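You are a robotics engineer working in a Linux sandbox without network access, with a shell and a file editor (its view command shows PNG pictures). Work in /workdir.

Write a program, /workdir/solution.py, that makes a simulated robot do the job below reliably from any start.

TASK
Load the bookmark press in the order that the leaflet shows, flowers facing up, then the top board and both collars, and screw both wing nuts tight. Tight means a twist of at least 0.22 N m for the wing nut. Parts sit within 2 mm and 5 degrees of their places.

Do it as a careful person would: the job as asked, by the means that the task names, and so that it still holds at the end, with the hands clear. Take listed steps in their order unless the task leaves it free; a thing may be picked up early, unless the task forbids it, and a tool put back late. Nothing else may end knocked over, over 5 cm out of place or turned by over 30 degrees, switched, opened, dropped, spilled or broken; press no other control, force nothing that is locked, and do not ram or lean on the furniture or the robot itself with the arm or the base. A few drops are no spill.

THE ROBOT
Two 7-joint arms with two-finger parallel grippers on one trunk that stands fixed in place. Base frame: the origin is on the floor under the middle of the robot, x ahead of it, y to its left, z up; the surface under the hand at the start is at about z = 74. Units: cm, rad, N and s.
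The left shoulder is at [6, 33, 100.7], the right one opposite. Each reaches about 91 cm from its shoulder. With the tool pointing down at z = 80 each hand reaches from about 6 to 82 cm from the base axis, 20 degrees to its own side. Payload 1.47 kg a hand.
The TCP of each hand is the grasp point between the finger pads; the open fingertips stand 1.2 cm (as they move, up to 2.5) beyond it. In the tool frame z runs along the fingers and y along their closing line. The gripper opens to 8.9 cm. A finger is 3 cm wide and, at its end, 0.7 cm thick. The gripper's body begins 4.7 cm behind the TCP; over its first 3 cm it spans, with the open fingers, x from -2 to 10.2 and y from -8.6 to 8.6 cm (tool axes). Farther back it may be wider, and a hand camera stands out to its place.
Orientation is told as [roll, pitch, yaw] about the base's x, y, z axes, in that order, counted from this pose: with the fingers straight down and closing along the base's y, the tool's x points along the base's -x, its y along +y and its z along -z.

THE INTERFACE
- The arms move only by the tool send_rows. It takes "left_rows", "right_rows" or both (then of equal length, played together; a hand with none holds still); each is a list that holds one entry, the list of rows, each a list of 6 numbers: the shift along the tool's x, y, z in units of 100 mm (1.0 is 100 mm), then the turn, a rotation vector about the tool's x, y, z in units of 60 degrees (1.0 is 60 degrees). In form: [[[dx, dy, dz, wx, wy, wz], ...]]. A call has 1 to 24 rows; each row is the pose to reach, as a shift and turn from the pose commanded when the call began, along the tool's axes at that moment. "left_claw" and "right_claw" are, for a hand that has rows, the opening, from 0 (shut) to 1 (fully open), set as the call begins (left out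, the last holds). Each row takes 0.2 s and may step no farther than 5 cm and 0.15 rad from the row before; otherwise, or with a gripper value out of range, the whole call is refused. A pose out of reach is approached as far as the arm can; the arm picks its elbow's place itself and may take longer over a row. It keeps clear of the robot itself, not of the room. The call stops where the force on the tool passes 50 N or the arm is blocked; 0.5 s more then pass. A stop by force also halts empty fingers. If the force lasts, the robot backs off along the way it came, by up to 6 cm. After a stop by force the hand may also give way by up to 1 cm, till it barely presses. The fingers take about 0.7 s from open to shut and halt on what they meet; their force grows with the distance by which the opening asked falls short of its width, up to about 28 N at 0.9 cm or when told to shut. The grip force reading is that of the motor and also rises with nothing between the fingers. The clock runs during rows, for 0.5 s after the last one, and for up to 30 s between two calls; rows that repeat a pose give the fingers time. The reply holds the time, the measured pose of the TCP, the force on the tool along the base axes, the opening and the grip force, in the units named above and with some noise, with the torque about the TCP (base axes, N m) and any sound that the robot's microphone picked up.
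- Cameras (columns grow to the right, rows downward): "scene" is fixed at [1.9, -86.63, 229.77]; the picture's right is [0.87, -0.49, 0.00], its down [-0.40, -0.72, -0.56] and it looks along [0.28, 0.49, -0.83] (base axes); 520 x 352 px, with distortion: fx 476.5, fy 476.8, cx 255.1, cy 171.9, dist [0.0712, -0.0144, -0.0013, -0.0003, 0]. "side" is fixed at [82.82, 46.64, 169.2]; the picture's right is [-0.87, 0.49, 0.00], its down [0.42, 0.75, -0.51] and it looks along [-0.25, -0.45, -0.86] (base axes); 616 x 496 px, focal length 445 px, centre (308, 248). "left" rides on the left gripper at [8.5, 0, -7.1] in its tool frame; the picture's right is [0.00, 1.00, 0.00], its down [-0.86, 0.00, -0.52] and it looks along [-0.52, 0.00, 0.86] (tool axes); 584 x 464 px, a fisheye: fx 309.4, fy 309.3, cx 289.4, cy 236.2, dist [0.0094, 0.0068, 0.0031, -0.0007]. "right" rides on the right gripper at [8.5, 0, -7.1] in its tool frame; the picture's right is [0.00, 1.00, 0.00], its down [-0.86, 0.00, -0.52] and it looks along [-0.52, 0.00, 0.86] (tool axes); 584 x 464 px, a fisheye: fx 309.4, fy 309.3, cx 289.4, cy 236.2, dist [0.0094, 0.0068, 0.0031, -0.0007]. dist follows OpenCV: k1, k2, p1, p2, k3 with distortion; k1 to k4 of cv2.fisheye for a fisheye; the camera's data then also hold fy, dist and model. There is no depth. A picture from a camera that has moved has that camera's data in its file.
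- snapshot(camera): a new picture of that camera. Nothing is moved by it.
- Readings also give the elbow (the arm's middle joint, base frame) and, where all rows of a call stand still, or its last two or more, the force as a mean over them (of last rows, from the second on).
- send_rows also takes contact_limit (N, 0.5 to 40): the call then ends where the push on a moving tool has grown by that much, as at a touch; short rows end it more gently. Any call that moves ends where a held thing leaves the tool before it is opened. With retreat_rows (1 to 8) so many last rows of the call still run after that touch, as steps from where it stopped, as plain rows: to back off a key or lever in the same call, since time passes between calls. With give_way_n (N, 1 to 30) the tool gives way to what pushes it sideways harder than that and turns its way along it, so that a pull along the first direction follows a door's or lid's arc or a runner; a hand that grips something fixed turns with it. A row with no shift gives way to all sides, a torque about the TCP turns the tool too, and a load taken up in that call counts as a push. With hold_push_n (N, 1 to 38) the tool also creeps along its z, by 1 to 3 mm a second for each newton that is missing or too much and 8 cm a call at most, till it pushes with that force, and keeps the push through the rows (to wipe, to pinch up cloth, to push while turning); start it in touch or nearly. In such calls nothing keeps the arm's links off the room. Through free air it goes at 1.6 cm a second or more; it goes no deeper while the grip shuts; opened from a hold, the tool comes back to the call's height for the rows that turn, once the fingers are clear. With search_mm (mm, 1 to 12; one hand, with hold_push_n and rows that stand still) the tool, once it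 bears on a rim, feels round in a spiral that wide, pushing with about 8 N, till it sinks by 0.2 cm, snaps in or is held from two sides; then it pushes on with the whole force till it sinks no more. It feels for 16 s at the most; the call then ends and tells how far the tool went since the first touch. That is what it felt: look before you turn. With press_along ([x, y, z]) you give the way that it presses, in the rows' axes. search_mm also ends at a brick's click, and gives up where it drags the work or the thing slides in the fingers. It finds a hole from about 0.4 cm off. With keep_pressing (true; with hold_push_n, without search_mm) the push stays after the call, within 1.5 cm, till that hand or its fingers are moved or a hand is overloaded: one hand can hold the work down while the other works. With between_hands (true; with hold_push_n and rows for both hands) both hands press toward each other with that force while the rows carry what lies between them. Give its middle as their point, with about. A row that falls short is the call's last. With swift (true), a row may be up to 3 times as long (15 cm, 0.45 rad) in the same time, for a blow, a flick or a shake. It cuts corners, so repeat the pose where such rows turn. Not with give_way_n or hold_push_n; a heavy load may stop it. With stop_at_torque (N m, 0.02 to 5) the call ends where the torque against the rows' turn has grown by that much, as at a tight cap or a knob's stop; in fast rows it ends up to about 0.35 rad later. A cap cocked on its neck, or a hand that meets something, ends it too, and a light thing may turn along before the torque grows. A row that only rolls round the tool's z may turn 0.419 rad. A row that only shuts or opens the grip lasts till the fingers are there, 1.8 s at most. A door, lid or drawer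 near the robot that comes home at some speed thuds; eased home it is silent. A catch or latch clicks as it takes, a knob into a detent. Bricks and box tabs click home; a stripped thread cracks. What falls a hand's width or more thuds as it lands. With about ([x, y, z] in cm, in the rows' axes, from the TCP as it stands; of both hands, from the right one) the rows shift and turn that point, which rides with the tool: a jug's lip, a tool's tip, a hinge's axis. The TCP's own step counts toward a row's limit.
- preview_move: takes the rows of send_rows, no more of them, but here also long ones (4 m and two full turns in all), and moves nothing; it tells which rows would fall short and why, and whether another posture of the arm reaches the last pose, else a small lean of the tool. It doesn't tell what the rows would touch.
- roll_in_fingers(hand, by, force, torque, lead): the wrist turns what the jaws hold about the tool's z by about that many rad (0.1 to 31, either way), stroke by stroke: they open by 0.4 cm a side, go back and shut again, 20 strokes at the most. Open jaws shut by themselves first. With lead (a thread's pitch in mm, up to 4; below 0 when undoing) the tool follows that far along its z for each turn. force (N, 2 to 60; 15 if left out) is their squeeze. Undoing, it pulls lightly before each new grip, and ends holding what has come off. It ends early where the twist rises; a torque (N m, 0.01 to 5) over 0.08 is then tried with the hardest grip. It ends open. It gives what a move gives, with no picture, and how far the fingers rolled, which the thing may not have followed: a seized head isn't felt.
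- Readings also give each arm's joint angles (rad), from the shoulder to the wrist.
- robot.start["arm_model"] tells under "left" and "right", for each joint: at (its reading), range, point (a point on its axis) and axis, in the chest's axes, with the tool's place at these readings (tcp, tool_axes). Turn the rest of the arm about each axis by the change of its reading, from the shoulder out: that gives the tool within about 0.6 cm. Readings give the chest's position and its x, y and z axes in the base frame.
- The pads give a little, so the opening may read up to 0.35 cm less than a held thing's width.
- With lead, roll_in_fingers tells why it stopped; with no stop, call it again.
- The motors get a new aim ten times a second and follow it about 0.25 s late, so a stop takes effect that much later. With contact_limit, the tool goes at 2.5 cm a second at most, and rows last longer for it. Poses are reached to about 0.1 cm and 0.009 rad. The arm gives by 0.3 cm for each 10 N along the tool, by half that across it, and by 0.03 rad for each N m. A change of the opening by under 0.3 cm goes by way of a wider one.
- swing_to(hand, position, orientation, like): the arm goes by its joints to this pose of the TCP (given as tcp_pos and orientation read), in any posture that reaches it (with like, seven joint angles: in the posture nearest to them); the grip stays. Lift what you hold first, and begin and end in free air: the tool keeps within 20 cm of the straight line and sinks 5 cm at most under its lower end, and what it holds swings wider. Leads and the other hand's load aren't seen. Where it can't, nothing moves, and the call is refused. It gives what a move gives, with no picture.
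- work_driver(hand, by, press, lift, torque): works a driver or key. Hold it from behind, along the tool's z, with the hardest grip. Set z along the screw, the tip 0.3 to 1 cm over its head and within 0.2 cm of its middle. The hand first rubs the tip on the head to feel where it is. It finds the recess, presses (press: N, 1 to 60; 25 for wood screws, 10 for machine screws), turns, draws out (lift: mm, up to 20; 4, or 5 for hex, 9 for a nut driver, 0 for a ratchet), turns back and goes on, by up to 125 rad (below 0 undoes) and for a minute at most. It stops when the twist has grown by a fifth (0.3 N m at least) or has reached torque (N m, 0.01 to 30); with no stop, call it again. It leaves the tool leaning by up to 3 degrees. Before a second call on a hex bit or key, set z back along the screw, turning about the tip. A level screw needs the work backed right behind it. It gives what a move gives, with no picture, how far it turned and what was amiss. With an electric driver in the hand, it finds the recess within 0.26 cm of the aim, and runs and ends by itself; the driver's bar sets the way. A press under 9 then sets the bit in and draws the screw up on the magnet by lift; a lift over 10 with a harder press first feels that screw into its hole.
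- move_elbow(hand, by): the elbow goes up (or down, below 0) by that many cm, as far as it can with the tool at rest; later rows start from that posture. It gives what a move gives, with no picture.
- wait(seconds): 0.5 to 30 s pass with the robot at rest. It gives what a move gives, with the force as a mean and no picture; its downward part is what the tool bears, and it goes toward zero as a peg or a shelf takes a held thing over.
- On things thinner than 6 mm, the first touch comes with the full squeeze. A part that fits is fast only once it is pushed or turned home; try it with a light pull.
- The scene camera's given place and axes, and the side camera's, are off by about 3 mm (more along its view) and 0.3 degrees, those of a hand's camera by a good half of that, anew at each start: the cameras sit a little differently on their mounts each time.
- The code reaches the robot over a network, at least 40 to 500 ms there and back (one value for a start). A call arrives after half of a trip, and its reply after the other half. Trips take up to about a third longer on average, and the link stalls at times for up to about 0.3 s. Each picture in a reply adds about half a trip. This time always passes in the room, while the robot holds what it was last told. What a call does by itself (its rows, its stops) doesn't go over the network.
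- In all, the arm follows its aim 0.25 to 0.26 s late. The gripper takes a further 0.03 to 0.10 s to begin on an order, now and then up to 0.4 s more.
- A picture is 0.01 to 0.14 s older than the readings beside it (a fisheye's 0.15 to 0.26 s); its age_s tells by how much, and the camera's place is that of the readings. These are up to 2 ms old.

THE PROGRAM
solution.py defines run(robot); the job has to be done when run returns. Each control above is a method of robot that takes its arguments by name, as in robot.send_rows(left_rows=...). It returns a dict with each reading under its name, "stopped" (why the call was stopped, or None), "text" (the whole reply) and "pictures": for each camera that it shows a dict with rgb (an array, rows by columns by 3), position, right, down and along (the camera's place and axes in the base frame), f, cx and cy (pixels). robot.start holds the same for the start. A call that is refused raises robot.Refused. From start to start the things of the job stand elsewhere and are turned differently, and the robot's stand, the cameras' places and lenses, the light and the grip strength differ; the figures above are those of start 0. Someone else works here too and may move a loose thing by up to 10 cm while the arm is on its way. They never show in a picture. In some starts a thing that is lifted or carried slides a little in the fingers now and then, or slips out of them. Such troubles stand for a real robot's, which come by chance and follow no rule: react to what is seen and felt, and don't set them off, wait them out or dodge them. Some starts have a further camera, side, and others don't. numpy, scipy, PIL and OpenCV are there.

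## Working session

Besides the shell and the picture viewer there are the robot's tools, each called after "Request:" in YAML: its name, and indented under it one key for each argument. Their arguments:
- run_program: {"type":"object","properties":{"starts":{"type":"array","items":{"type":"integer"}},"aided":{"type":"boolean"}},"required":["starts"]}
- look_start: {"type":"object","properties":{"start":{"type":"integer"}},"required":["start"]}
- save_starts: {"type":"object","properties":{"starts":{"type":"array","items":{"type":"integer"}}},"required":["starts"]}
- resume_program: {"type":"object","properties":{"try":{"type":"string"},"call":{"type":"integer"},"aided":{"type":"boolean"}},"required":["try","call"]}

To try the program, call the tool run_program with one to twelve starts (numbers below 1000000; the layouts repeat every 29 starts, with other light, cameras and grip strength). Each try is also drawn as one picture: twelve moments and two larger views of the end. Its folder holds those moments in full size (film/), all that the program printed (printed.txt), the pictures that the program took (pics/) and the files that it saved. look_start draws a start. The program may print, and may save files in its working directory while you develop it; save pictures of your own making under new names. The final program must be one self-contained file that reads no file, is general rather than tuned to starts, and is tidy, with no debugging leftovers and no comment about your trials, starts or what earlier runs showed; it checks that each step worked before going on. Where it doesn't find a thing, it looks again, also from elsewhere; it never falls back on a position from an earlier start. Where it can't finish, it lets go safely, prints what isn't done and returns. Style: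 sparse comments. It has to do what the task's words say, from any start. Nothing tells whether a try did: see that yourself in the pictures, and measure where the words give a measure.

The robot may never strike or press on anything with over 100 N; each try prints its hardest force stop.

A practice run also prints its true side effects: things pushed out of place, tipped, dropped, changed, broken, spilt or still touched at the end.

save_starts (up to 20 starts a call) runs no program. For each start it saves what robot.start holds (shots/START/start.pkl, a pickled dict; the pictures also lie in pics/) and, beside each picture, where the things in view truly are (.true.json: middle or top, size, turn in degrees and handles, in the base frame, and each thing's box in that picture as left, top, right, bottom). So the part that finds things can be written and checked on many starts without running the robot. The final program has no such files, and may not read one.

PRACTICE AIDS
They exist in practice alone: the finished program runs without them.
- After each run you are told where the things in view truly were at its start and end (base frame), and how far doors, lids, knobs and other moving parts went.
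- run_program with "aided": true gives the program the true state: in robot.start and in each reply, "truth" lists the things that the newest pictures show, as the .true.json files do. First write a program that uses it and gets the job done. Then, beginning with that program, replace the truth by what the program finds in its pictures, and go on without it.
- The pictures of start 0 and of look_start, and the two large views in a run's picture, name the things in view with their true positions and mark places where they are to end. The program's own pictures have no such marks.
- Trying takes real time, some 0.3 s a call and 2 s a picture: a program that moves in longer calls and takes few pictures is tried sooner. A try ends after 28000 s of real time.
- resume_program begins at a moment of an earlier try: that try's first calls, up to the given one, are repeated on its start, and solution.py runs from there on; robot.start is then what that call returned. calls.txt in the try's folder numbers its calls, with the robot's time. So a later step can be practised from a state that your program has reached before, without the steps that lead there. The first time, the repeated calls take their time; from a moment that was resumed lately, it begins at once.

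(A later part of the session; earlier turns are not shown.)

```bash
cd /workdir; cat src/b_see.py
```

```text
# ---------------------------------------------------------------- seeing


class View:
    """A hand camera's picture. `fix` is that camera's mounting error, shared by its views."""

    def __init__(self, picture, fix, tool, opening):
        self.rgb, self.fix, self.tool = picture["rgb"].astype(np.float32), fix, tool
        u, _, v = np.linalg.svd(np.array([picture[k] for k in ("right", "down", "along")], float).T)
        self.given = Pose(picture["position"], u @ v)
        self.focal = vec(picture["f"], picture.get("fy", picture["f"]))
        self.centre = vec(picture["cx"], picture["cy"])
        self.lens = np.r_[np.array(picture["dist"])[3::-1], 1]
        rows, cols = np.indices(self.rgb.shape[:2])
        self.free = (np.hypot(cols - self.centre[0], rows - self.centre[1]) < 325).astype(np.uint8)
        self.free = cv2.copyMakeBorder(self.free[3:-3, 3:-3], 3, 3, 3, 3, cv2.BORDER_CONSTANT, value=0)
        inner, tip = opening / 2, fingertip(opening)
        self.hide(tool.at(grid([-2, 2], [-4, 0, 4], [-4.4, -6])))
        for side in (-1, 1):
            self.hide(tool.at(grid([-1.65, 1.65], [side * (inner - 0.1), side * (inner + 1.1)], [tip, tip - 4.5])))
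            knuckle = grid([-1.7, 1.7], [side * inner, side * (inner + 2.0)], [tip - 3.9])
            self.hide(tool.at(np.r_[knuckle, grid([-1.7, 1.7], [side * 2.5, side * 7.5], [-5.0, -6.0])]))

    @property
    def camera(self):
        return self.given * Pose(self.fix[:3], rot(*self.fix[3:]))

    def pixel(self, points):
        q = self.camera.local(points)
        r = np.hypot(q[..., 0], q[..., 1]) + 1e-9
        angle = np.minimum(np.arctan2(r, q[..., 2]), 1.5)
        return q[..., :2] * (angle * np.polyval(self.lens, angle ** 2) / r)[..., None] * self.focal + self.centre

    def hide(self, points):
        cv2.fillConvexPoly(self.free, cv2.convexHull(self.pixel(points).round().astype(np.int32)), 0)

    def read(self, image, pixels):
        pixels = pixels.astype(np.float32)
        return cv2.remap(image, pixels[..., 0], pixels[..., 1], cv2.INTER_LINEAR)

    def sees(self, points):
        return self.read(self.free, self.pixel(points)[None])[0] > 0

    def colours(self, points):
        """Log colours at those of the points that are in sight."""
        return np.log(self.read(self.rgb, self.pixel(points)[None])[0][self.sees(points)] + 10)


def line(a, b, count):
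    a, b = np.array(a, float), np.array(b, float)
    return a + (b - a) * ((np.arange(count) + 0.5) / count)[:, None], np.tile((b - a) / norm(b - a), (count, 1))


def arc(x, z, radius, count, middle=0.0, span=2 * np.pi):
    a = middle + span * ((np.arange(count) + 0.5) / count - 0.5)
    return np.c_[x + radius * np.cos(a), radius * np.sin(a), 0 * a + z], np.c_[-np.sin(a), np.cos(a), 0 * a]


def flanks(x, low, high, radius, eye, count):
    side = radius * heading(np.arctan2(eye[1], eye[0] - x) + np.pi / 2)
    return [line(vec(x, 0, low) + s * side, vec(x, 0, high) + s * side, count) for s in (-1, 1)]


def outline(kind, eye):
    """A part's edges as seen from `eye`, in its own axes: features of (points, tangents)."""
    if kind == "tip":
        return [arc(0, 0, TIP_R, 20)]
    if kind == "studs":
        return [arc(x, STUD_TOP, TIP_R, 16) if abs(eye[0] - x) + abs(eye[1]) < 0.45 * (eye[2] - STUD_TOP)
                else join(flanks(x, STUD_TOP - 1.6, STUD_TOP - 0.1, STUD_R, eye, 10)) for x in (-STUD_X, STUD_X)]
    length, width, height = SIZE[kind]
    facing = np.arctan2(eye[1], eye[0])
    if kind == "rest":
        return [join([line([x + d, y - 4, height], [x + d, y + 4, height], 8)
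                      for x in (-RAIL_X, RAIL_X) for d in (-0.38, 0.38)]) for y in SLOTS]
    if kind == "collar":
        return [arc(0, height, 1.0, 32), arc(0, height, 0.35, 14)]
    if kind == "nut":
        hub = [arc(0, HUB_TOP, HUB_R, 20, s * np.pi / 2, 2.4) for s in (-1, 1)]
        foot = [arc(0, 0, HUB_R, 5, facing + s * 0.7, 0.6) for s in (-1, 1)]
        wings = [[line([s * 0.7, y, 1.2], [s * 1.2, y, 2.0], 3) for y in (-0.15, 0.15)]
                 + [line([s * 1.2, y, 2.05], [s * 1.8, y, 2.0], 4) for y in (-0.15, 0.15)] for s in (-1, 1)]
        return [join(hub), join(foot)] + [join(w) for w in wings]
    bevel = 0.05 * (height > 1)
    x, y = length / 2 - bevel, width / 2 - bevel
    features = []
    for s in (-1, 1):
        for a, b, count, outside in (([-x + 0.3, s * y], [x - 0.3, s * y], 32, s * eye[1] > y),
                                     ([s * x, -y + 0.3], [s * x, y - 0.3], 14, s * eye[0] > x)):
            z = height / 2 if outside and height < 1 else height - bevel / 2
            features.append(line(a + [z], b + [z], count))
    if kind == "base":
        return features + outline("studs", eye)
    return features + [arc(s * STUD_X, height, HOLE_R, 12) for s in (-1, 1)]


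def join(features):
    return tuple(np.concatenate(part) for part in zip(*features))


def match_edges(view, thing, reach, faintest=0.03):
    """Searches `reach` pixels across each edge. Gives points, pixel errors, their gradients and features."""
    features = outline(thing.kind, thing.pose.local(view.camera.p))
    label = np.concatenate([np.full(len(f[0]), i) for i, f in enumerate(features)])
    local, tangents = join(features)
    points = thing.pose.at(local)
    pixels = view.pixel(points)
    slope = np.stack([view.pixel(points + 0.01 * axis) - pixels for axis in np.eye(3)], -1) / 0.01
    along = np.einsum("nij,nj->ni", slope, tangents @ thing.pose.R.T)
    along /= norm(along)[:, None] + 1e-9
    across = along[:, ::-1] * [1, -1]
    steps = np.arange(-reach - 1, reach + 1.01, 0.5)
    probes = pixels[:, None] + across[:, None] * steps[:, None]
    profile = sum(view.read(view.rgb, probes + k * along[:, None]) for k in (-0.8, 0, 0.8)) / 3
    strength = norm(tint((profile[:, 2:] - profile[:, :-2]) / (profile.mean(1, keepdims=True) + 25)))
    a, b, c = strength[:, :-2], strength[:, 1:-1], strength[:, 2:]
    peaks = np.sqrt(b) * (b >= a) * (b > c) * np.exp(-0.8 * (steps[2:-2] / reach) ** 2)
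    pick = np.arange(len(points)), peaks.argmax(1)
    error = steps[2:-2][pick[1]] + 0.25 * (a - c)[pick] / np.minimum((a - 2 * b + c)[pick], -1e-6)
    error[(b[pick] < faintest) | (peaks[pick] == 0)] = 99
    seen = view.read(view.free, probes[:, [0, len(steps) // 2, -1]]).all(1)
    return points[seen], error[seen], np.einsum("ni,nij->nj", across, slope)[seen], label[seen]


def tint(change):
    """Weighs a relative change of colour: hue counts for more than brightness, which the wood grain varies."""
    return 1.4 * (change - 0.55 * change.mean(-1, keepdims=True))


def support(view, thing):
    """For each feature in sight, the share of it that the picture bears out."""
    _, error, _, label = match_edges(view, thing, 3, 0.055)
    return {i: np.mean(abs(error[label == i]) < 1.1) for i in set(label) if (label == i).sum() > 4}


def pose_rows(points, gradient, pose):
    return np.c_[gradient @ pose.R, np.cross(points - pose.p, gradient) @ pose.R]


def weights(error, reach):
    return (abs(error) < 50) / (1 + (error / (0.25 * reach)) ** 2) / 0.6 ** 2


FLAT = vec(9, 9, 0.01, 0.001, 0.001, 1)
LOOSE = vec(9, 9, 1, 0.3, 0.1, 1)


def refine(views, thing, slack=FLAT, reaches=(7, 7, 5, 4, 3, 2, 2)):
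    """Fits the part's pose to the pictures; `slack` is how far it may be off along and about its own axes."""
    thing, total = Thing(thing.kind, thing.pose, thing.score), np.zeros(6)
    for reach in reaches:
        points, error, gradient, _ = join([match_edges(view, thing, reach) for view in views])
        rows, w = pose_rows(points, gradient, thing.pose), weights(error, reach)
        stiffness = np.diag(1 / slack ** 2)
        step = np.linalg.solve(rows.T * w @ rows + stiffness + np.eye(6), rows.T * w @ error - stiffness @ total)
        thing.pose, total = thing.pose * Pose(step[:3], rot(*step[3:])), total + step
    return thing


def calibrate(views, things):
    """Adjusts both cameras' mounting errors together with the poses of level parts."""
    fixes = list({id(v.fix): v.fix for v in views}.values())
    slot = {id(f): 6 * i for i, f in enumerate(fixes + things)}
    slack = np.r_[np.tile([0.3] * 3 + [0.004] * 3, len(fixes)), np.tile(FLAT / 3, len(things))]
    total = np.r_[np.concatenate(fixes), np.zeros(6 * len(things))]
    for reach in (8, 7, 6, 5, 4, 3, 3, 2, 2, 2):
        lhs, rhs = np.diag(1 / slack ** 2), -total / slack ** 2
        for view, thing in itertools.product(views, things):
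            points, error, gradient, _ = match_edges(view, thing, reach)
            rows = np.c_[-pose_rows(points, gradient, view.camera), pose_rows(points, gradient, thing.pose)]
            index = np.r_[slot[id(view.fix)] + np.arange(6), slot[id(thing)] + np.arange(6)]
            w = weights(error, reach)
            lhs[np.ix_(index, index)] += rows.T * w @ rows
            rhs[index] += rows.T * w @ error
        steps = np.linalg.solve(lhs, rhs).reshape(-1, 6)
        total += steps.ravel()
        for fix, step in zip(fixes, steps):
            fix += step
        for thing, step in zip(things, steps[len(fixes):]):
            thing.pose = thing.pose * Pose(step[:3], rot(*step[3:]))


class Plan:
    """A picture redrawn from above at height z, as a field of edge directions."""
    PAD = 45

    def __init__(self, view, z, cell, soft):
        self.z, self.cell = z, cell
        eye = view.camera.p
        span = min(48.0, 2.0 * (eye[2] - z))
        low, high = np.maximum(eye[:2] - span, [15, -75]), np.minimum(eye[:2] + span, [108, 75])
        x, y = np.meshgrid(*(np.arange(a, b, cell) for a, b in zip(low, high)))
        self.points = np.stack([x, y, 0 * x + z], -1)
        pixels = view.pixel(self.points)
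        seen = view.read(view.free, pixels) * (norm(self.points[..., :2] - eye[:2]) < span)
        self.seen = cv2.erode(seen, np.ones((3, 3))) > 0
        image = cv2.GaussianBlur(view.read(cv2.GaussianBlur(view.rgb, (0, 0), 0.6), pixels), (0, 0), 0.7)
        image = tint(np.log(image + 25))
        slope = (cv2.Sobel(image, -1, 0, 1) - 1j * cv2.Sobel(image, -1, 1, 0)) / 8
        field = (slope ** 2).sum(-1) / ((abs(slope) ** 2).sum(-1) + soft ** 2) * self.seen
        self.field = [np.pad(cv2.GaussianBlur(part.astype(np.float32), (0, 0), 0.6), self.PAD)
                      for part in (field.real, field.imag)]

    def response(self, points, tangents):
        """How well a feature fits at each place of the plan."""
        rows, cols = self.seen.shape
        total = np.zeros((rows, cols), np.float32)
        for (j, i), (x, y) in zip(np.rint(points[:, :2] / self.cell).astype(int) + self.PAD, tangents[:, :2]):
            c, s = (part[i:i + rows, j:j + cols] for part in self.field)
            total += cv2.addWeighted(c, x * x - y * y, s, 2 * x * y, 0)
        return np.maximum(total / len(points), 0) + 0.03

    def candidates(self, features, yaws, floor, apart):
        """The places and yaws at which all the features fit, best first."""
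        maps = np.array([np.prod([self.response(p @ rot(0, 0, yaw).T, t @ rot(0, 0, yaw).T) for p, t in features], 0)
                         for yaw in yaws])
        best = maps.max(0) ** (1 / len(features))
        peaks = (best > floor) & (best == cv2.dilate(best, np.ones((int(apart / self.cell) | 1,) * 2)))
        found = [(best[i, j], self.points[i, j], yaws[maps[:, i, j].argmax()]) for i, j in np.argwhere(peaks)]
        return sorted(found, key=lambda f: -f[0])[:16]


def rectangle(kind):
    x, y = SIZE[kind][0] / 2, SIZE[kind][1] / 2
    return ([line([-x, s * y, 0], [x, s * y, 0], 14) for s in (-1, 1)]
            + [line([s * x, -y, 0], [s * x, y, 0], 6) for s in (-1, 1)])


def hues(colours):
    """Green and blue against red."""
    return colours[..., 1] - colours[..., 0], colours[..., 2] - colours[..., 0]


def plate_kind(view, pose, height):
    """Tells the plates apart by their flowers and colour; None where the picture doesn't show it."""
    face, middle, rims = (view.colours(pose.at(grid(np.linspace(-x, x, 40), ys, [height])))
                          for x, ys in ((7.5, np.linspace(-2, 2, 11)), (3, [-0.5, 0, 0.5]), (3, [-2.3, 2.3])))
    if len(face) < 300 or min(len(middle), len(rims)) < 40:
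        return None
    green, blue = hues(face)
    if np.mean((green < -0.25) & (blue > green + 0.35)) > 0.1:
        return "white"
    leaves = np.mean((green > 0.05) & (blue < green - 0.25))
    if np.percentile(blue, 40) > -0.3 and np.mean(blue < green - 0.3) > 0.03:
        return "pink" if leaves > 0.11 else "blue"
    if leaves > 0.11:
        return "pink"
    if np.median(middle[:, 1]) < np.median(rims[:, 1]) - 0.35:
        return "board"
    if np.median(face[:, 0]) > np.log(255):
        return None
    return "felt" if np.median(blue) > -0.45 else "card"


def quality(view, thing, hidden=0):
    """The share of the part's outline that the picture bears out; 0 if more than `hidden` features are unseen."""
    shares = list(support(view, thing).values())
    if len(shares) < len(outline(thing.kind, UP)) - hidden:
        return 0.0
    return float(np.mean(shares))


def lay_flat(views, thing):
    """Refits a plate as lying level, if it nearly does so on the table or on a rest."""
    for z in (TABLE, TABLE + RAIL_TOP):
        if abs(thing.pose.p[2] - z) < 0.5 and thing.pose.tilt < 0.2:
            flat = Thing(thing.kind, level(*thing.pose.p[:2], z, thing.pose.yaw), thing.score)
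            flat = refine(views, flat, FLAT, (5, 4, 3, 2, 2))
            misfit = [np.minimum(abs(join([match_edges(v, t, 3) for v in views])[1]), 1.5).mean() for t in (flat, thing)]
            if misfit[0] < misfit[1] + 0.08:
                return flat
    return thing


def spot_plates(view):
    plan, found = Plan(view, TABLE + 1.6, 0.3, 0.07), []
    for _, p, yaw in plan.candidates(rectangle("card"), np.arange(60) * np.pi / 60, 0.24, 2.5):
        plate = refine([view], Thing("card", level(*p[:2], p[2] - 0.4, yaw)), LOOSE, (4, 4, 3, 3, 2, 2))
        kind = quality(view, plate) > 0.7 and plate_kind(view, plate.pose, 0.4)
        if kind:
            plate = Thing(kind, plate.pose * Pose([0, 0, 0.4 - SIZE[kind][2]]))
            plate = lay_flat([view], refine([view], plate, LOOSE, (4, 3, 3, 2, 2)))
            shares = support(view, plate)
            plate.score = quality(view, plate)
            if plate.score > 0.8 and min(shares.values()) > 0.3 and -0.7 < plate.pose.p[2] - TABLE < 8:
                found.append(plate)
    return distinct(found)


def looks_like(view, plate):
    """False if the face is that of another kind of plate. Bare wood and card look alike, and at times felt."""
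    alike = {"base": ("card",), "card": ("felt",), "felt": ("card",)}.get(plate.kind, ())
    return plate_kind(view, plate.pose, plate.size[2]) in (plate.kind, None, *alike)


def spot_press(view, kind="base", z=TABLE):
    """The press, by its uppermost part, which is of that kind and has its underside at z."""
    plan, found = Plan(view, z + SIZE[kind][2], 0.3, 0.07), []
    for _, p, yaw in plan.candidates(rectangle(kind), np.arange(60) * np.pi / 60, 0.24, 2.5):
        top = refine([view], Thing(kind, level(*p[:2], z, yaw)), FLAT, (5, 4, 3, 3, 2, 2))
        studs = 1.0 if kind == "board" else quality(view, Thing("studs", top.pose.raised_to(TABLE)), 1)
        top.score = (2 * edge_share(view, top) + studs) / 3
        if top.score > 0.75 and looks_like(view, top):
            found.append(top)
    return distinct(found)


def edge_share(view, plate):
    """How well the picture bears out a plate's sides and ends, of which one may be out of sight."""
    shares = [share for feature, share in support(view, plate).items() if feature < 4]
    return float(np.mean(shares)) if len(shares) > 2 else 0.0


def spot_tip(view, expected, reach=0.45):
    """Where the bright tip of a stud is, seen from above; None if it isn't near the expected place."""
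    shifts = grid(*[np.arange(-reach, reach + 0.01, 0.03)] * 2, [0])
    disc, rim = (view.read(view.rgb, view.pixel(expected + shifts[:, None] + ring)).min(-1) for ring in
                 (np.r_[arc(0, 0, 0.16, 10)[0], arc(0, 0, 0.06, 3)[0]], arc(0, 0, 0.275, 16)[0]))
    score = np.log((np.percentile(disc, 20, axis=1) + 20) / (np.percentile(rim, 75, axis=1) + 20))
    tip = refine([view], Thing("tip", Pose(expected + shifts[score.argmax()])), FLAT, (2, 2, 2))
    debug("tip", tip.pose.p - expected, score.max(), quality(view, tip))  #DBG
    return tip.pose.p if score.max() > 0.15 and score.max() + quality(view, tip) > 0.8 else None


def wing_yaw(view, nut):
    """The yaw at which the most grey lies where the tops of the wings would be."""
    tops = np.array([[s * x, 0, z] for s in (-1, 1) for x, z in ((0.9, 1.6), (1.1, 1.9), (1.35, 2.1), (1.6, 2.05))])
    yaws = np.arange(45) * np.pi / 45
    points = np.array([(Pose(nut.pose.p, nut.pose.R @ rot(0, 0, nut_yaw))).at(tops) for nut_yaw in yaws])
    blue = np.log(view.read(view.rgb, view.pixel(points)) + 10) @ vec(-0.7, 0, 1)
    return yaws[blue.mean(1).argmax()]


def small_kind(view, p):
    """Whether the ring round `p` is brass or steel, as against what lies about it."""
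    ring, about = view.colours(p + arc(0, 0, 0.52, 16)[0]), view.colours(p + arc(0, 0, 2.3, 24)[0])
    if len(ring) < 12 or len(about) < 12:
        return None
    green, blue = hues(np.median(ring, 0))
    table_green, table_blue = hues(np.median(about, 0))
    if not (-0.55 < table_green < -0.03 and table_blue < -0.15):
        return None
    if np.median(ring[:, :2]) > np.log(255):
        return "glare"
    if blue - green < table_blue - table_green - 0.12 or (green > table_green + 0.1 and blue < green - 0.3):
        return "collar"
    return "nut" if blue > table_blue + 0.2 and blue > -0.45 else None


def spot_small(view):
    plan, found = Plan(view, TABLE + 0.95, 0.12, 0.1), []
    for kind, radius in (("collar", 1.0), ("nut", HUB_R)):
        rings = [arc(0, 0, radius, 8, a, np.pi / 2) for a in np.arange(4) * np.pi / 2] + [arc(0, 0, 0.33, 8)]
        for score, p, _ in plan.candidates(rings, [0], 0.3, 1.5):
            if small_kind(view, p) in (kind, "glare"):
                part = Thing(kind, level(*p[:2], TABLE))
                if kind == "nut":
                    part.pose = level(*p[:2], TABLE, wing_yaw(view, part))
                part = refine([view], part, FLAT, (3, 3, 2, 2))
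                part.score = score + 0.3 * quality(view, part)
                if part.score > 0.55:
                    found.append(part)
    return distinct(found)


def distinct(things):
    """Keeps the best of those that claim the same place."""
    kept = []
    for thing in sorted(things, key=lambda t: -t.score):
        if not any(same_place(thing, other) for other in kept):
            kept.append(thing)
    return kept


def same_place(a, b):
    return a.small == b.small and norm((a.pose.p - b.pose.p)[:2]) < (1.5 if a.small else 3.5)


def spot_rests(views, plates):
    """The rests under the plates that lie on rails."""
    rests = []
    for plate in plates:
        if abs(plate.pose.p[2] - TABLE - RAIL_TOP) < 0.15 and plate.pose.tilt < 0.02:
            for y in SLOTS:
                rest = Thing("rest", (plate.pose * Pose([0, -y, 0])).raised_to(TABLE))
                slots = rest.pose.at(grid([0], SLOTS, [RAIL_TOP]))
                shares = [support(view, rest) for view in views]
                rest.score = sum(2.0 if min(norm(p.pose.p - slot) for p in plates) < 0.8
                                 else np.mean([s[i] for s in shares if i in s] or [0]) for i, slot in enumerate(slots))
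                rests.append(rest)
    kept = []
    for rest in sorted(rests, key=lambda t: -t.score):
        if rest.score > 4.5 and all(norm(rest.pose.p - other.pose.p) > 27 for other in kept):
            kept.append(rest)
    return kept


def spot_leaflet(views):
    """The middle of the leaflet's lower edge: a long step from wood to white paper."""
    cell = 0.5
    x, y = np.meshgrid(np.arange(60, 105, cell), np.arange(-65, 65, cell))
    white, count = np.zeros(x.shape), np.full(x.shape, 0.1)
    for view in views:
        pixels = view.pixel(np.stack([x, y, 0 * x + TABLE], -1))
        seen = view.read(view.free, pixels)
        white += seen * (hues(np.log(view.read(view.rgb, pixels) + 10))[1] > -0.33)
        count += seen
    best = (0.5, None)
    for yaw in np.linspace(-0.3, 0.3, 21):
        kernel = np.zeros((111, 111))
        for xs, ys, weight in (([0.5, 1], np.arange(-20.5, 21, cell), 1), ([-0.5, -1], np.arange(-20.5, 21, cell), -0.7),
                               ([0.5, 1], [-24, -23, -22, 22, 23, 24], -0.3)):
            index = np.rint(level(0, 0, 0, yaw).at(grid(xs, ys, [0]))[:, 1::-1] / cell).astype(int) + 55
            np.add.at(kernel, tuple(index.T), weight / len(index))
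        score = cv2.filter2D(white / count, -1, kernel, borderType=cv2.BORDER_CONSTANT)
        if score.max() > best[0]:
            best = score.max(), level(x.flat[score.argmax()], y.flat[score.argmax()], TABLE, yaw)
    return best[1]
```

```bash
cd /workdir; sed -n 1,330p src/d_job.py
```

```text
# ---------------------------------------------------------------- the job


class Job:
    def __init__(self, robot):
        self.robot = robot
        self.arms = [Arm(robot, side) for side in ("left", "right")]
        self.active = None
        self.loose, self.rests, self.leaflet, self.base = [], [], None, None
        self.layers = []
        self.on_stud = {-1: [], 1: []}

    # ---- the table and what is on it

    @property
    def load(self):
        return sum(SIZE[kind][2] for kind in self.layers)

    def lid(self):
        """The uppermost flat part of the press."""
        kind = (["base"] + self.layers)[-1]
        return Thing(kind, self.base.pose.raised_to(TABLE + SIZE["base"][2] + self.load - SIZE[kind][2]))

    def tip(self, end):
        return self.base.pose.at([end * STUD_X, 0, STUD_TOP])

    def cloud(self, without=None, press=True):
        """Points on everything that a hand could run into."""
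        parts = [t.body() for t in self.loose if t is not without] + [np.zeros((0, 3))]
        for rest in self.rests:
            parts.append(rest.pose.at(grid([-6.6, -5.8, 5.8, 6.6], np.linspace(-16.5, 16.5, 56), [RAIL_TOP])))
            parts.append(rest.pose.at(grid(np.linspace(-6, 6, 21), [-16.4, -15.8, -15.2, 15.2, 15.8, 16.4], [0.4])))
        if self.leaflet:
            face = grid(np.linspace(0, 1, 30), np.linspace(-21, 21, 43))
            parts.append(self.leaflet.at(np.c_[13.4 * face[:, 0], face[:, 1], 26.5 * face[:, 0]]))
            parts.append(self.leaflet.at(grid(np.linspace(0, 19.3, 30), [-21, 21], [0.4])))
        if self.base and press:
            if without is not self.base:
                parts.append(self.base.body() + [0, 0, self.load])
            for end, fitted in self.on_stud.items():
                radius, top = ((0.3, STUD_TOP), (1.0, STUD_TOP), (1.9, STUD_TOP + 2.1))[len(fitted)]
                parts += [self.base.pose.at(arc(end * STUD_X, z, radius, 12)[0]) for z in np.arange(top, 2, -0.7)]
        return np.concatenate(parts)

    def on_press(self, thing):
        if thing.small:
            return self.base.covers(thing.pose.p, 0.8)
        return norm(self.base.pose.local(thing.pose.p)[:2]) < 1.0

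    def merge(self, sightings):
        """One part for each place at which some were seen, of the kind that most sightings give."""
        things = []
        for best in distinct(sightings):
            group = [s for s in sightings if same_place(s, best)]
            kind = max({s.kind for s in group}, key=lambda k: sum(s.score for s in group if s.kind == k))
            thing = max((s for s in group if s.kind == kind), key=lambda s: s.score)
            things.append(Thing(kind, thing.pose, sum(s.score for s in group if s.kind == kind)))
        return things

    def notice(self, view, small):
        """Updates the loose plates, or the small parts, from a picture."""
        found = spot_small(view) if small else spot_plates(view)
        for thing in found:
            if self.on_press(thing) or not self.open_ground(thing):
                continue
            known = [t for t in self.loose if same_place(t, thing)]
            if known and known[0].kind != thing.kind and known[0].score > thing.score:
                continue
            self.loose = [t for t in self.loose if t not in known] + [thing]

    def open_ground(self, thing):
        if not thing.small:
            return True
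        if self.leaflet and (abs(self.leaflet.local(thing.pose.p)[:2] - [20, 0]) < [20, 21.5]).all():
            return False
        return not any(t.covers(thing.pose.p, 0.5) for t in self.loose if not t.small)

    def lookouts(self, arm):
        return [pointing_down([x, y * arm.sign, 104], 0, lean)
                for x, y, lean in ((47, 36, 0.1), (66, 36, 0.45), (64, 9, 0.45), (47, 9, 0.1))]

    def survey(self):
        """Finds everything, and calibrates both hand cameras on the plates."""
        views, close, plates, bases = [], [], [], []
        for arm in self.arms:
            arm.swing_home()
        for arm in self.arms:
            for pose in self.lookouts(arm):
                self.travel(arm, pose, FULL_OPENING)
                views.append(arm.look())
                plates += spot_plates(views[-1])
                bases += spot_press(views[-1])
            middle = min([t.pose.p for t in plates] or [pose.p], key=lambda p: norm(p[:2] - [52, 28 * arm.sign]))
            for twist, z in ((-2.1, 92), (0, 88), (2.1, 92)):
                self.travel(arm, pointing_down([*middle[:2], z], arm.bearing(middle) + twist))
                close.append(arm.look())
                plates += spot_plates(close[-1])
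        plates = self.merge(plates)
        bases = [b for b in self.merge(bases) if not any(same_place(b, t) for t in plates)]
        self.base = max(bases, key=lambda t: t.score, default=None)
        views, wide = views + close, views
        on_rails = [Thing(t.kind, level(*t.pose.p[:2], TABLE + RAIL_TOP, t.pose.yaw)) for t in plates
                    if t.kind != "board" and abs(t.pose.p[2] - TABLE - RAIL_TOP) < 0.7 and t.pose.tilt < 0.1]
        calibrate(views, on_rails + [self.base] * bool(self.base))
        self.loose = plates = [lay_flat(views, refine(views, t, LOOSE)) for t in plates]
        self.rests, self.leaflet = spot_rests(wide, plates), spot_leaflet(wide)
        if not self.base:
            self.find_base()
        small = [t for view in wide for t in spot_small(view) if self.open_ground(t) and not self.on_press(t)]
        self.loose += self.merge(small)
        debug_world(self)  #DBG

    def sweep(self, about=None):
        """Pictures of the table: first from round about a place, then of all of it."""
        if about is not None:
            arm = min(self.arms, key=lambda a: norm(about - a.shoulder))
            for turn, height in ((0, 22), (1.2, 26), (-1.2, 26)):
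                for lean in np.arange(0, 0.9, 0.15):
                    head = arm.bearing(about) + (0 if lean else turn)
                    pose = pointing_down(np.r_[about[:2], TABLE + height] - 28 * lean * heading(head + turn / 3), head, lean)
                    if arm.reaches(pose.p, pose.R) and clearance(pose, hand_boxes(FULL_OPENING), self.cloud()) > 2:
                        self.travel(arm, pose, FULL_OPENING)
                        yield arm.look()
                        break
        for shift in ([0, 0, 0], [-6, 7, -7]):
            for arm in sorted(self.arms, key=lambda a: a is not self.active):
                for pose in self.lookouts(arm):
                    self.travel(arm, pose.moved(vec(*shift) * [1, arm.sign, 1]), FULL_OPENING)
                    yield arm.look()

    def spot_base(self, view):
        top = (self.lid().kind, self.lid().pose.p[2]) if self.base else ()
        found = [t for t in spot_press(view, *top) if not any(same_place(t, other) for other in self.loose)]
        if found:
            self.adopt_base(found[0].pose)
        return bool(found)

    def find_base(self):
        for view in self.sweep(self.base and self.base.pose.p):
            if self.spot_base(view):
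                return
        raise Trouble("the press base is nowhere to be seen")

    def adopt_base(self, pose):
        if self.base and pose.R[:, 0] @ self.base.pose.R[:, 0] < 0:
            pose = pose * level(0, 0, 0, np.pi)
        self.base = Thing("base", level(*pose.p[:2], TABLE, pose.yaw))

    def search(self, kind, about=None):
        count = sum(t.kind == kind for t in self.loose)
        for view in self.sweep(about):
            self.notice(view, kind in ("collar", "nut"))
            if sum(t.kind == kind for t in self.loose) > count:
                return
        if not count:
            raise Trouble(f"no {kind} is to be seen")

    # ---- getting about

    def travel(self, arm, target, opening=None):
        """Goes up, across and down, no higher than it takes to pass over everything."""
        if self.active not in (None, arm):
            self.travel(self.active, self.active.home)
        self.active = arm
        start, cloud = arm.aim, self.cloud()
        boxes = hand_boxes(max(arm.opening, opening or 0), arm.held)
        best = (-1, None)
        for back, z in itertools.product((0, 10), min(start.p[2], target.p[2]) + np.arange(0, 20, 1.5)):
            ends = [pose.raised_to(max(z, pose.p[2])) for pose in (start, target)]
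            if back:
                ends[1:1] = [end.moved(-back * heading(arm.bearing(end.p))) for end in ends]
            way = [pose for a, b in zip(ends, ends[1:]) for pose in [a] + arm.steps(a, b, 1.5)]
            gap = min(clearance(pose, boxes, cloud) for pose in way)
            gap = min(gap, min(pose.at(finger_corners(arm.opening))[:, 2].min() for pose in way) - TABLE)
            best = max(best, (gap, ends), key=lambda b: b[0])
            if gap > 1.1:
                break
        corners = [start]
        for corner in best[1] + [target]:
            if norm(corner.p - corners[-1].p) + norm(rotvec(corner.R.T @ corners[-1].R)) > 0.01:
                corners.append(corner)
        stopped = arm.go(*corners[1:] or [target], opening=opening)
        if stopped:
            arm.go(arm.aim.moved(4 * UP), target.moved(4 * UP), target)

    # ---- choosing a grip

    def can_be_at(self, arm, tool, rise, boxes, cloud, gap=0.25):
        way = [tool, tool.moved(rise * UP)]
        return all(arm.reaches(pose.p, pose.R) and clearance(pose, boxes, cloud) > gap for pose in way)

    def takes(self, thing, plain, hands=None):
        """The (arm, grip) pairs that get hold of the part where it lies, the best first."""
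        ways, places, turns = grips(thing.kind)
        p, R = thing.pose.at(places), thing.pose.R @ turns
        options = []
        for arm in hands or self.arms:
            usable = arm.reaches(p, R) & arm.reaches(p + 5 * UP, R)
            effort = 0.12 * abs(arm.twist(p, R)) + 0.015 * norm(p - arm.shoulder) + 0.3 * (arm is not self.active)
            options += [(ways[i].cost + effort[i], arm, ways[i]) for i in np.flatnonzero(usable) if ways[i].plain or not plain]
        cloud = self.cloud(thing)
        for _, arm, grip in sorted(options, key=lambda option: option[0]):
            tool = thing.pose * grip.pose
            if thing.pose.at(grip.feet)[:, 2].min() > TABLE and all(
                    self.can_be_at(arm, tool, 5, hand_boxes(opening), cloud, 0.2) for opening in (grip.opening, grip.width)):
                yield arm, grip

    def seats(self, kind, base=None):
        """The poses that the part may end in."""
        base = base or self.base.pose
        top = SIZE["base"][2] + self.load
        if kind not in ("collar", "nut"):
            return [base * level(0, 0, top, yaw) for yaw in (0, np.pi)]
        return [base * level(end * STUD_X, 0, top + (kind == "nut"), yaw) for end, fitted in self.on_stud.items()
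                if len(fitted) == (kind == "nut") for yaw in np.arange(12) * np.pi / 6]

    def seat_for(self, arm, kind, held, base=None):
        """The seat that this arm gets to best with the part as it is held, or None."""
        cloud, boxes = self.cloud(press=False), hand_boxes(FULL_OPENING)
        tools = [(seat, seat * held.inv()) for seat in self.seats(kind, base)]
        for seat, tool in sorted(tools, key=lambda t: abs(arm.twist(t[1].p, t[1].R)) + 0.05 * norm(t[1].p - arm.shoulder)):
            turns = [Pose(tool.p, rot(0, 0, a) @ tool.R) for a in ((-1.6, -0.8, 0, 0.8, 1.6) if kind == "nut" else (0,))]
            if all(self.can_be_at(arm, pose, TIP_Z + 1.5 - seat.p[2], boxes, cloud, 0.8) for pose in turns):
                return seat
        return None

    def straight_way(self, thing):
        """An arm and grip with which the part goes from where it lies onto the press."""
        return next(((arm, grip) for arm, grip in self.takes(thing, True)
                     if self.seat_for(arm, thing.kind, grip.pose.inv())), None)

    def set_down_place(self, arm, about):
        """A free place to put the held part, from which it can go onto the press."""
        held, cloud = arm.held, self.cloud()
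        spots = [(p, yaw) for p in grid(np.arange(38, 74, 3), np.arange(-45, 46, 3), [TABLE])
                 for yaw in np.arange(12) * np.pi / 6]
        if not held.small:
            spots += [(rest.pose.at([0, y, RAIL_TOP]), rest.pose.yaw + turn) for rest in self.rests for y in SLOTS
                      for turn in (0, np.pi)]
        yaw_now = (arm.pose * held.pose).yaw
        spots.sort(key=lambda s: norm(s[0] - about) + 4 * abs(wrap(s[1] - yaw_now)) - 12 * (s[0][2] > TABLE))
        for p, yaw in spots:
            if min(norm((p - a.shoulder)[:2]) for a in self.arms) > 69:
                continue
            thing = Thing(held.kind, level(*p, yaw))
            tool = thing.pose * held.pose.inv()
            if not arm.reaches(tool.p, tool.R) or thing.body(9)[:, 0].min() < 35:
                continue
            room = 0.15 if p[2] > TABLE else 1.5
            if (clearance(Pose([0, 0, 0.3 * (p[2] > TABLE)]).moved(p), [(level(0, 0, 0, yaw), *part_box(thing)[1:])], cloud) > room
                    and self.can_be_at(arm, tool.moved(0.3 * UP), 4, hand_boxes(arm.opening + 1.5), cloud)
                    and self.straight_way(thing)):
                return thing.pose
        return None

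    # ---- taking and putting down

    def recognise(self, view, thing):
        """The part as this picture shows it, if it is about where it was thought to be."""
        if thing.small:
            found = [t for t in spot_small(view) if t.kind == thing.kind and norm(t.pose.p - thing.pose.p) < 2]
            return refine([view], found[0]) if found else None
        if thing is self.base:
            return self.base if self.sight_press(view) else None
        seen = lay_flat([view], refine([view], thing, LOOSE, (12, 9, 7, 5, 4, 3, 2, 2)))
        return seen if quality(view, seen, hidden=1) > 0.75 and min(support(view, seen).values()) > 0.25 else None

    def plate_in_hand(self, arm, view):
        """Measures how the held plate sits in the fingers. False if the picture doesn't show it there."""
        tries = grid([0, -1, 1, -2, 2], [0, -0.35, 0.35], [0, -0.12, 0.12, -0.3, 0.3])
        best, pivot = (0.0, None), Pose([0, 0, arm.held.pose.p[2]])
        for x, z, pitch in sorted(tries, key=lambda t: norm(t / [1, 0.35, 0.12])):
            guess = view.tool * pivot * Pose([x, 0, z], rot(0, pitch, 0)) * pivot.inv() * arm.held.pose
            fit = refine([view], Thing(arm.held.kind, guess), vec(1.5, 0.1, 0.3, 0.002, 0.15, 0.02), (9, 7, 5, 4, 3, 2, 2))
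            shares = list(support(view, fit).values()) or [0]
            best = max(best, (0.7 * np.mean(shares) + 0.3 * min(shares), fit), key=lambda b: b[0])
            if best[0] > 0.75:
                break
        if best[0] > 0.5:
            arm.held.pose = view.tool.inv() * best[1].pose
        debug_held(arm, view, best)  #DBG
        return best[0] > 0.5

    def small_in_hand(self, arm, view, tolerance):
        """Measures where the held collar or nut sits. False if it has slid, for one picture can't tell which way."""
        guess = Thing(arm.held.kind, view.tool * arm.held.pose)
        fit = refine([view], guess, vec(0.3, 0.3, 0.005, 0.001, 0.001, 0.1), (6, 5, 4, 3, 2, 2))
        steady = norm(fit.pose.p - guess.pose.p) < tolerance and support(view, fit).get(0, 0) > 0.6
        debug("small", fit.kind, arm.held.pose.p, (view.tool.inv() * fit.pose).p, support(view, fit), steady)  #DBG
        if steady:
            arm.held.pose = view.tool.inv() * fit.pose
        else:  #DBG
            debug_draw(view, fit, "small")  #DBG
        return steady

    def in_hand(self, arm, view, tolerance=0.12):
        seen = self.small_in_hand(arm, view, tolerance) if arm.held.small else self.plate_in_hand(arm, view)
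        if not seen:
            arm.check_hold()
        return seen

    def grasp(self, arm, grip, thing):
        """Looks at the part from above and shuts the fingers on it. False if it has to be planned anew."""
        before = thing.pose
        self.travel(arm, (before * grip.pose).moved(5 * UP), FULL_OPENING)
        view = arm.look()
        seen = self.recognise(view, thing)
        debug_seen(view, thing, seen)  #DBG
        if not seen:
            self.loose = [t for t in self.loose if t is not thing]
            raise Lost(before.p)
        yaw = before.yaw + (0 if thing.kind == "collar" else wrap(seen.pose.yaw - before.yaw, np.pi))
        thing.pose = seen.pose * level(0, 0, 0, yaw - seen.pose.yaw)
        change = before.inv() * thing.pose
        if norm(change.p) > 0.5 or norm(rotvec(change.R)) > (0.2 if thing.small else 0.05):
            return False
        tool = thing.pose * grip.pose
        arm.go(tool.moved((thing.size[2] + 1.2) * UP), opening=grip.opening, stride=1.5)
        if not (arm.feel_to(tool) and arm.pose.p[2] > tool.p[2] + 0.25):
            arm.set_jaws(0)
            if 0.8 * grip.width - 0.3 < arm.opening < grip.width + (3 if grip.skew else 0.4):
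                return True
            arm.set_jaws(grip.opening)
        arm.go(tool.moved(5 * UP))
        return False

    def lift(self, arm, thing):
        """Lifts the part that the fingers have just shut on; a plate has then turned square to them."""
        held = arm.pose.inv() * thing.pose
        if not thing.small:
```

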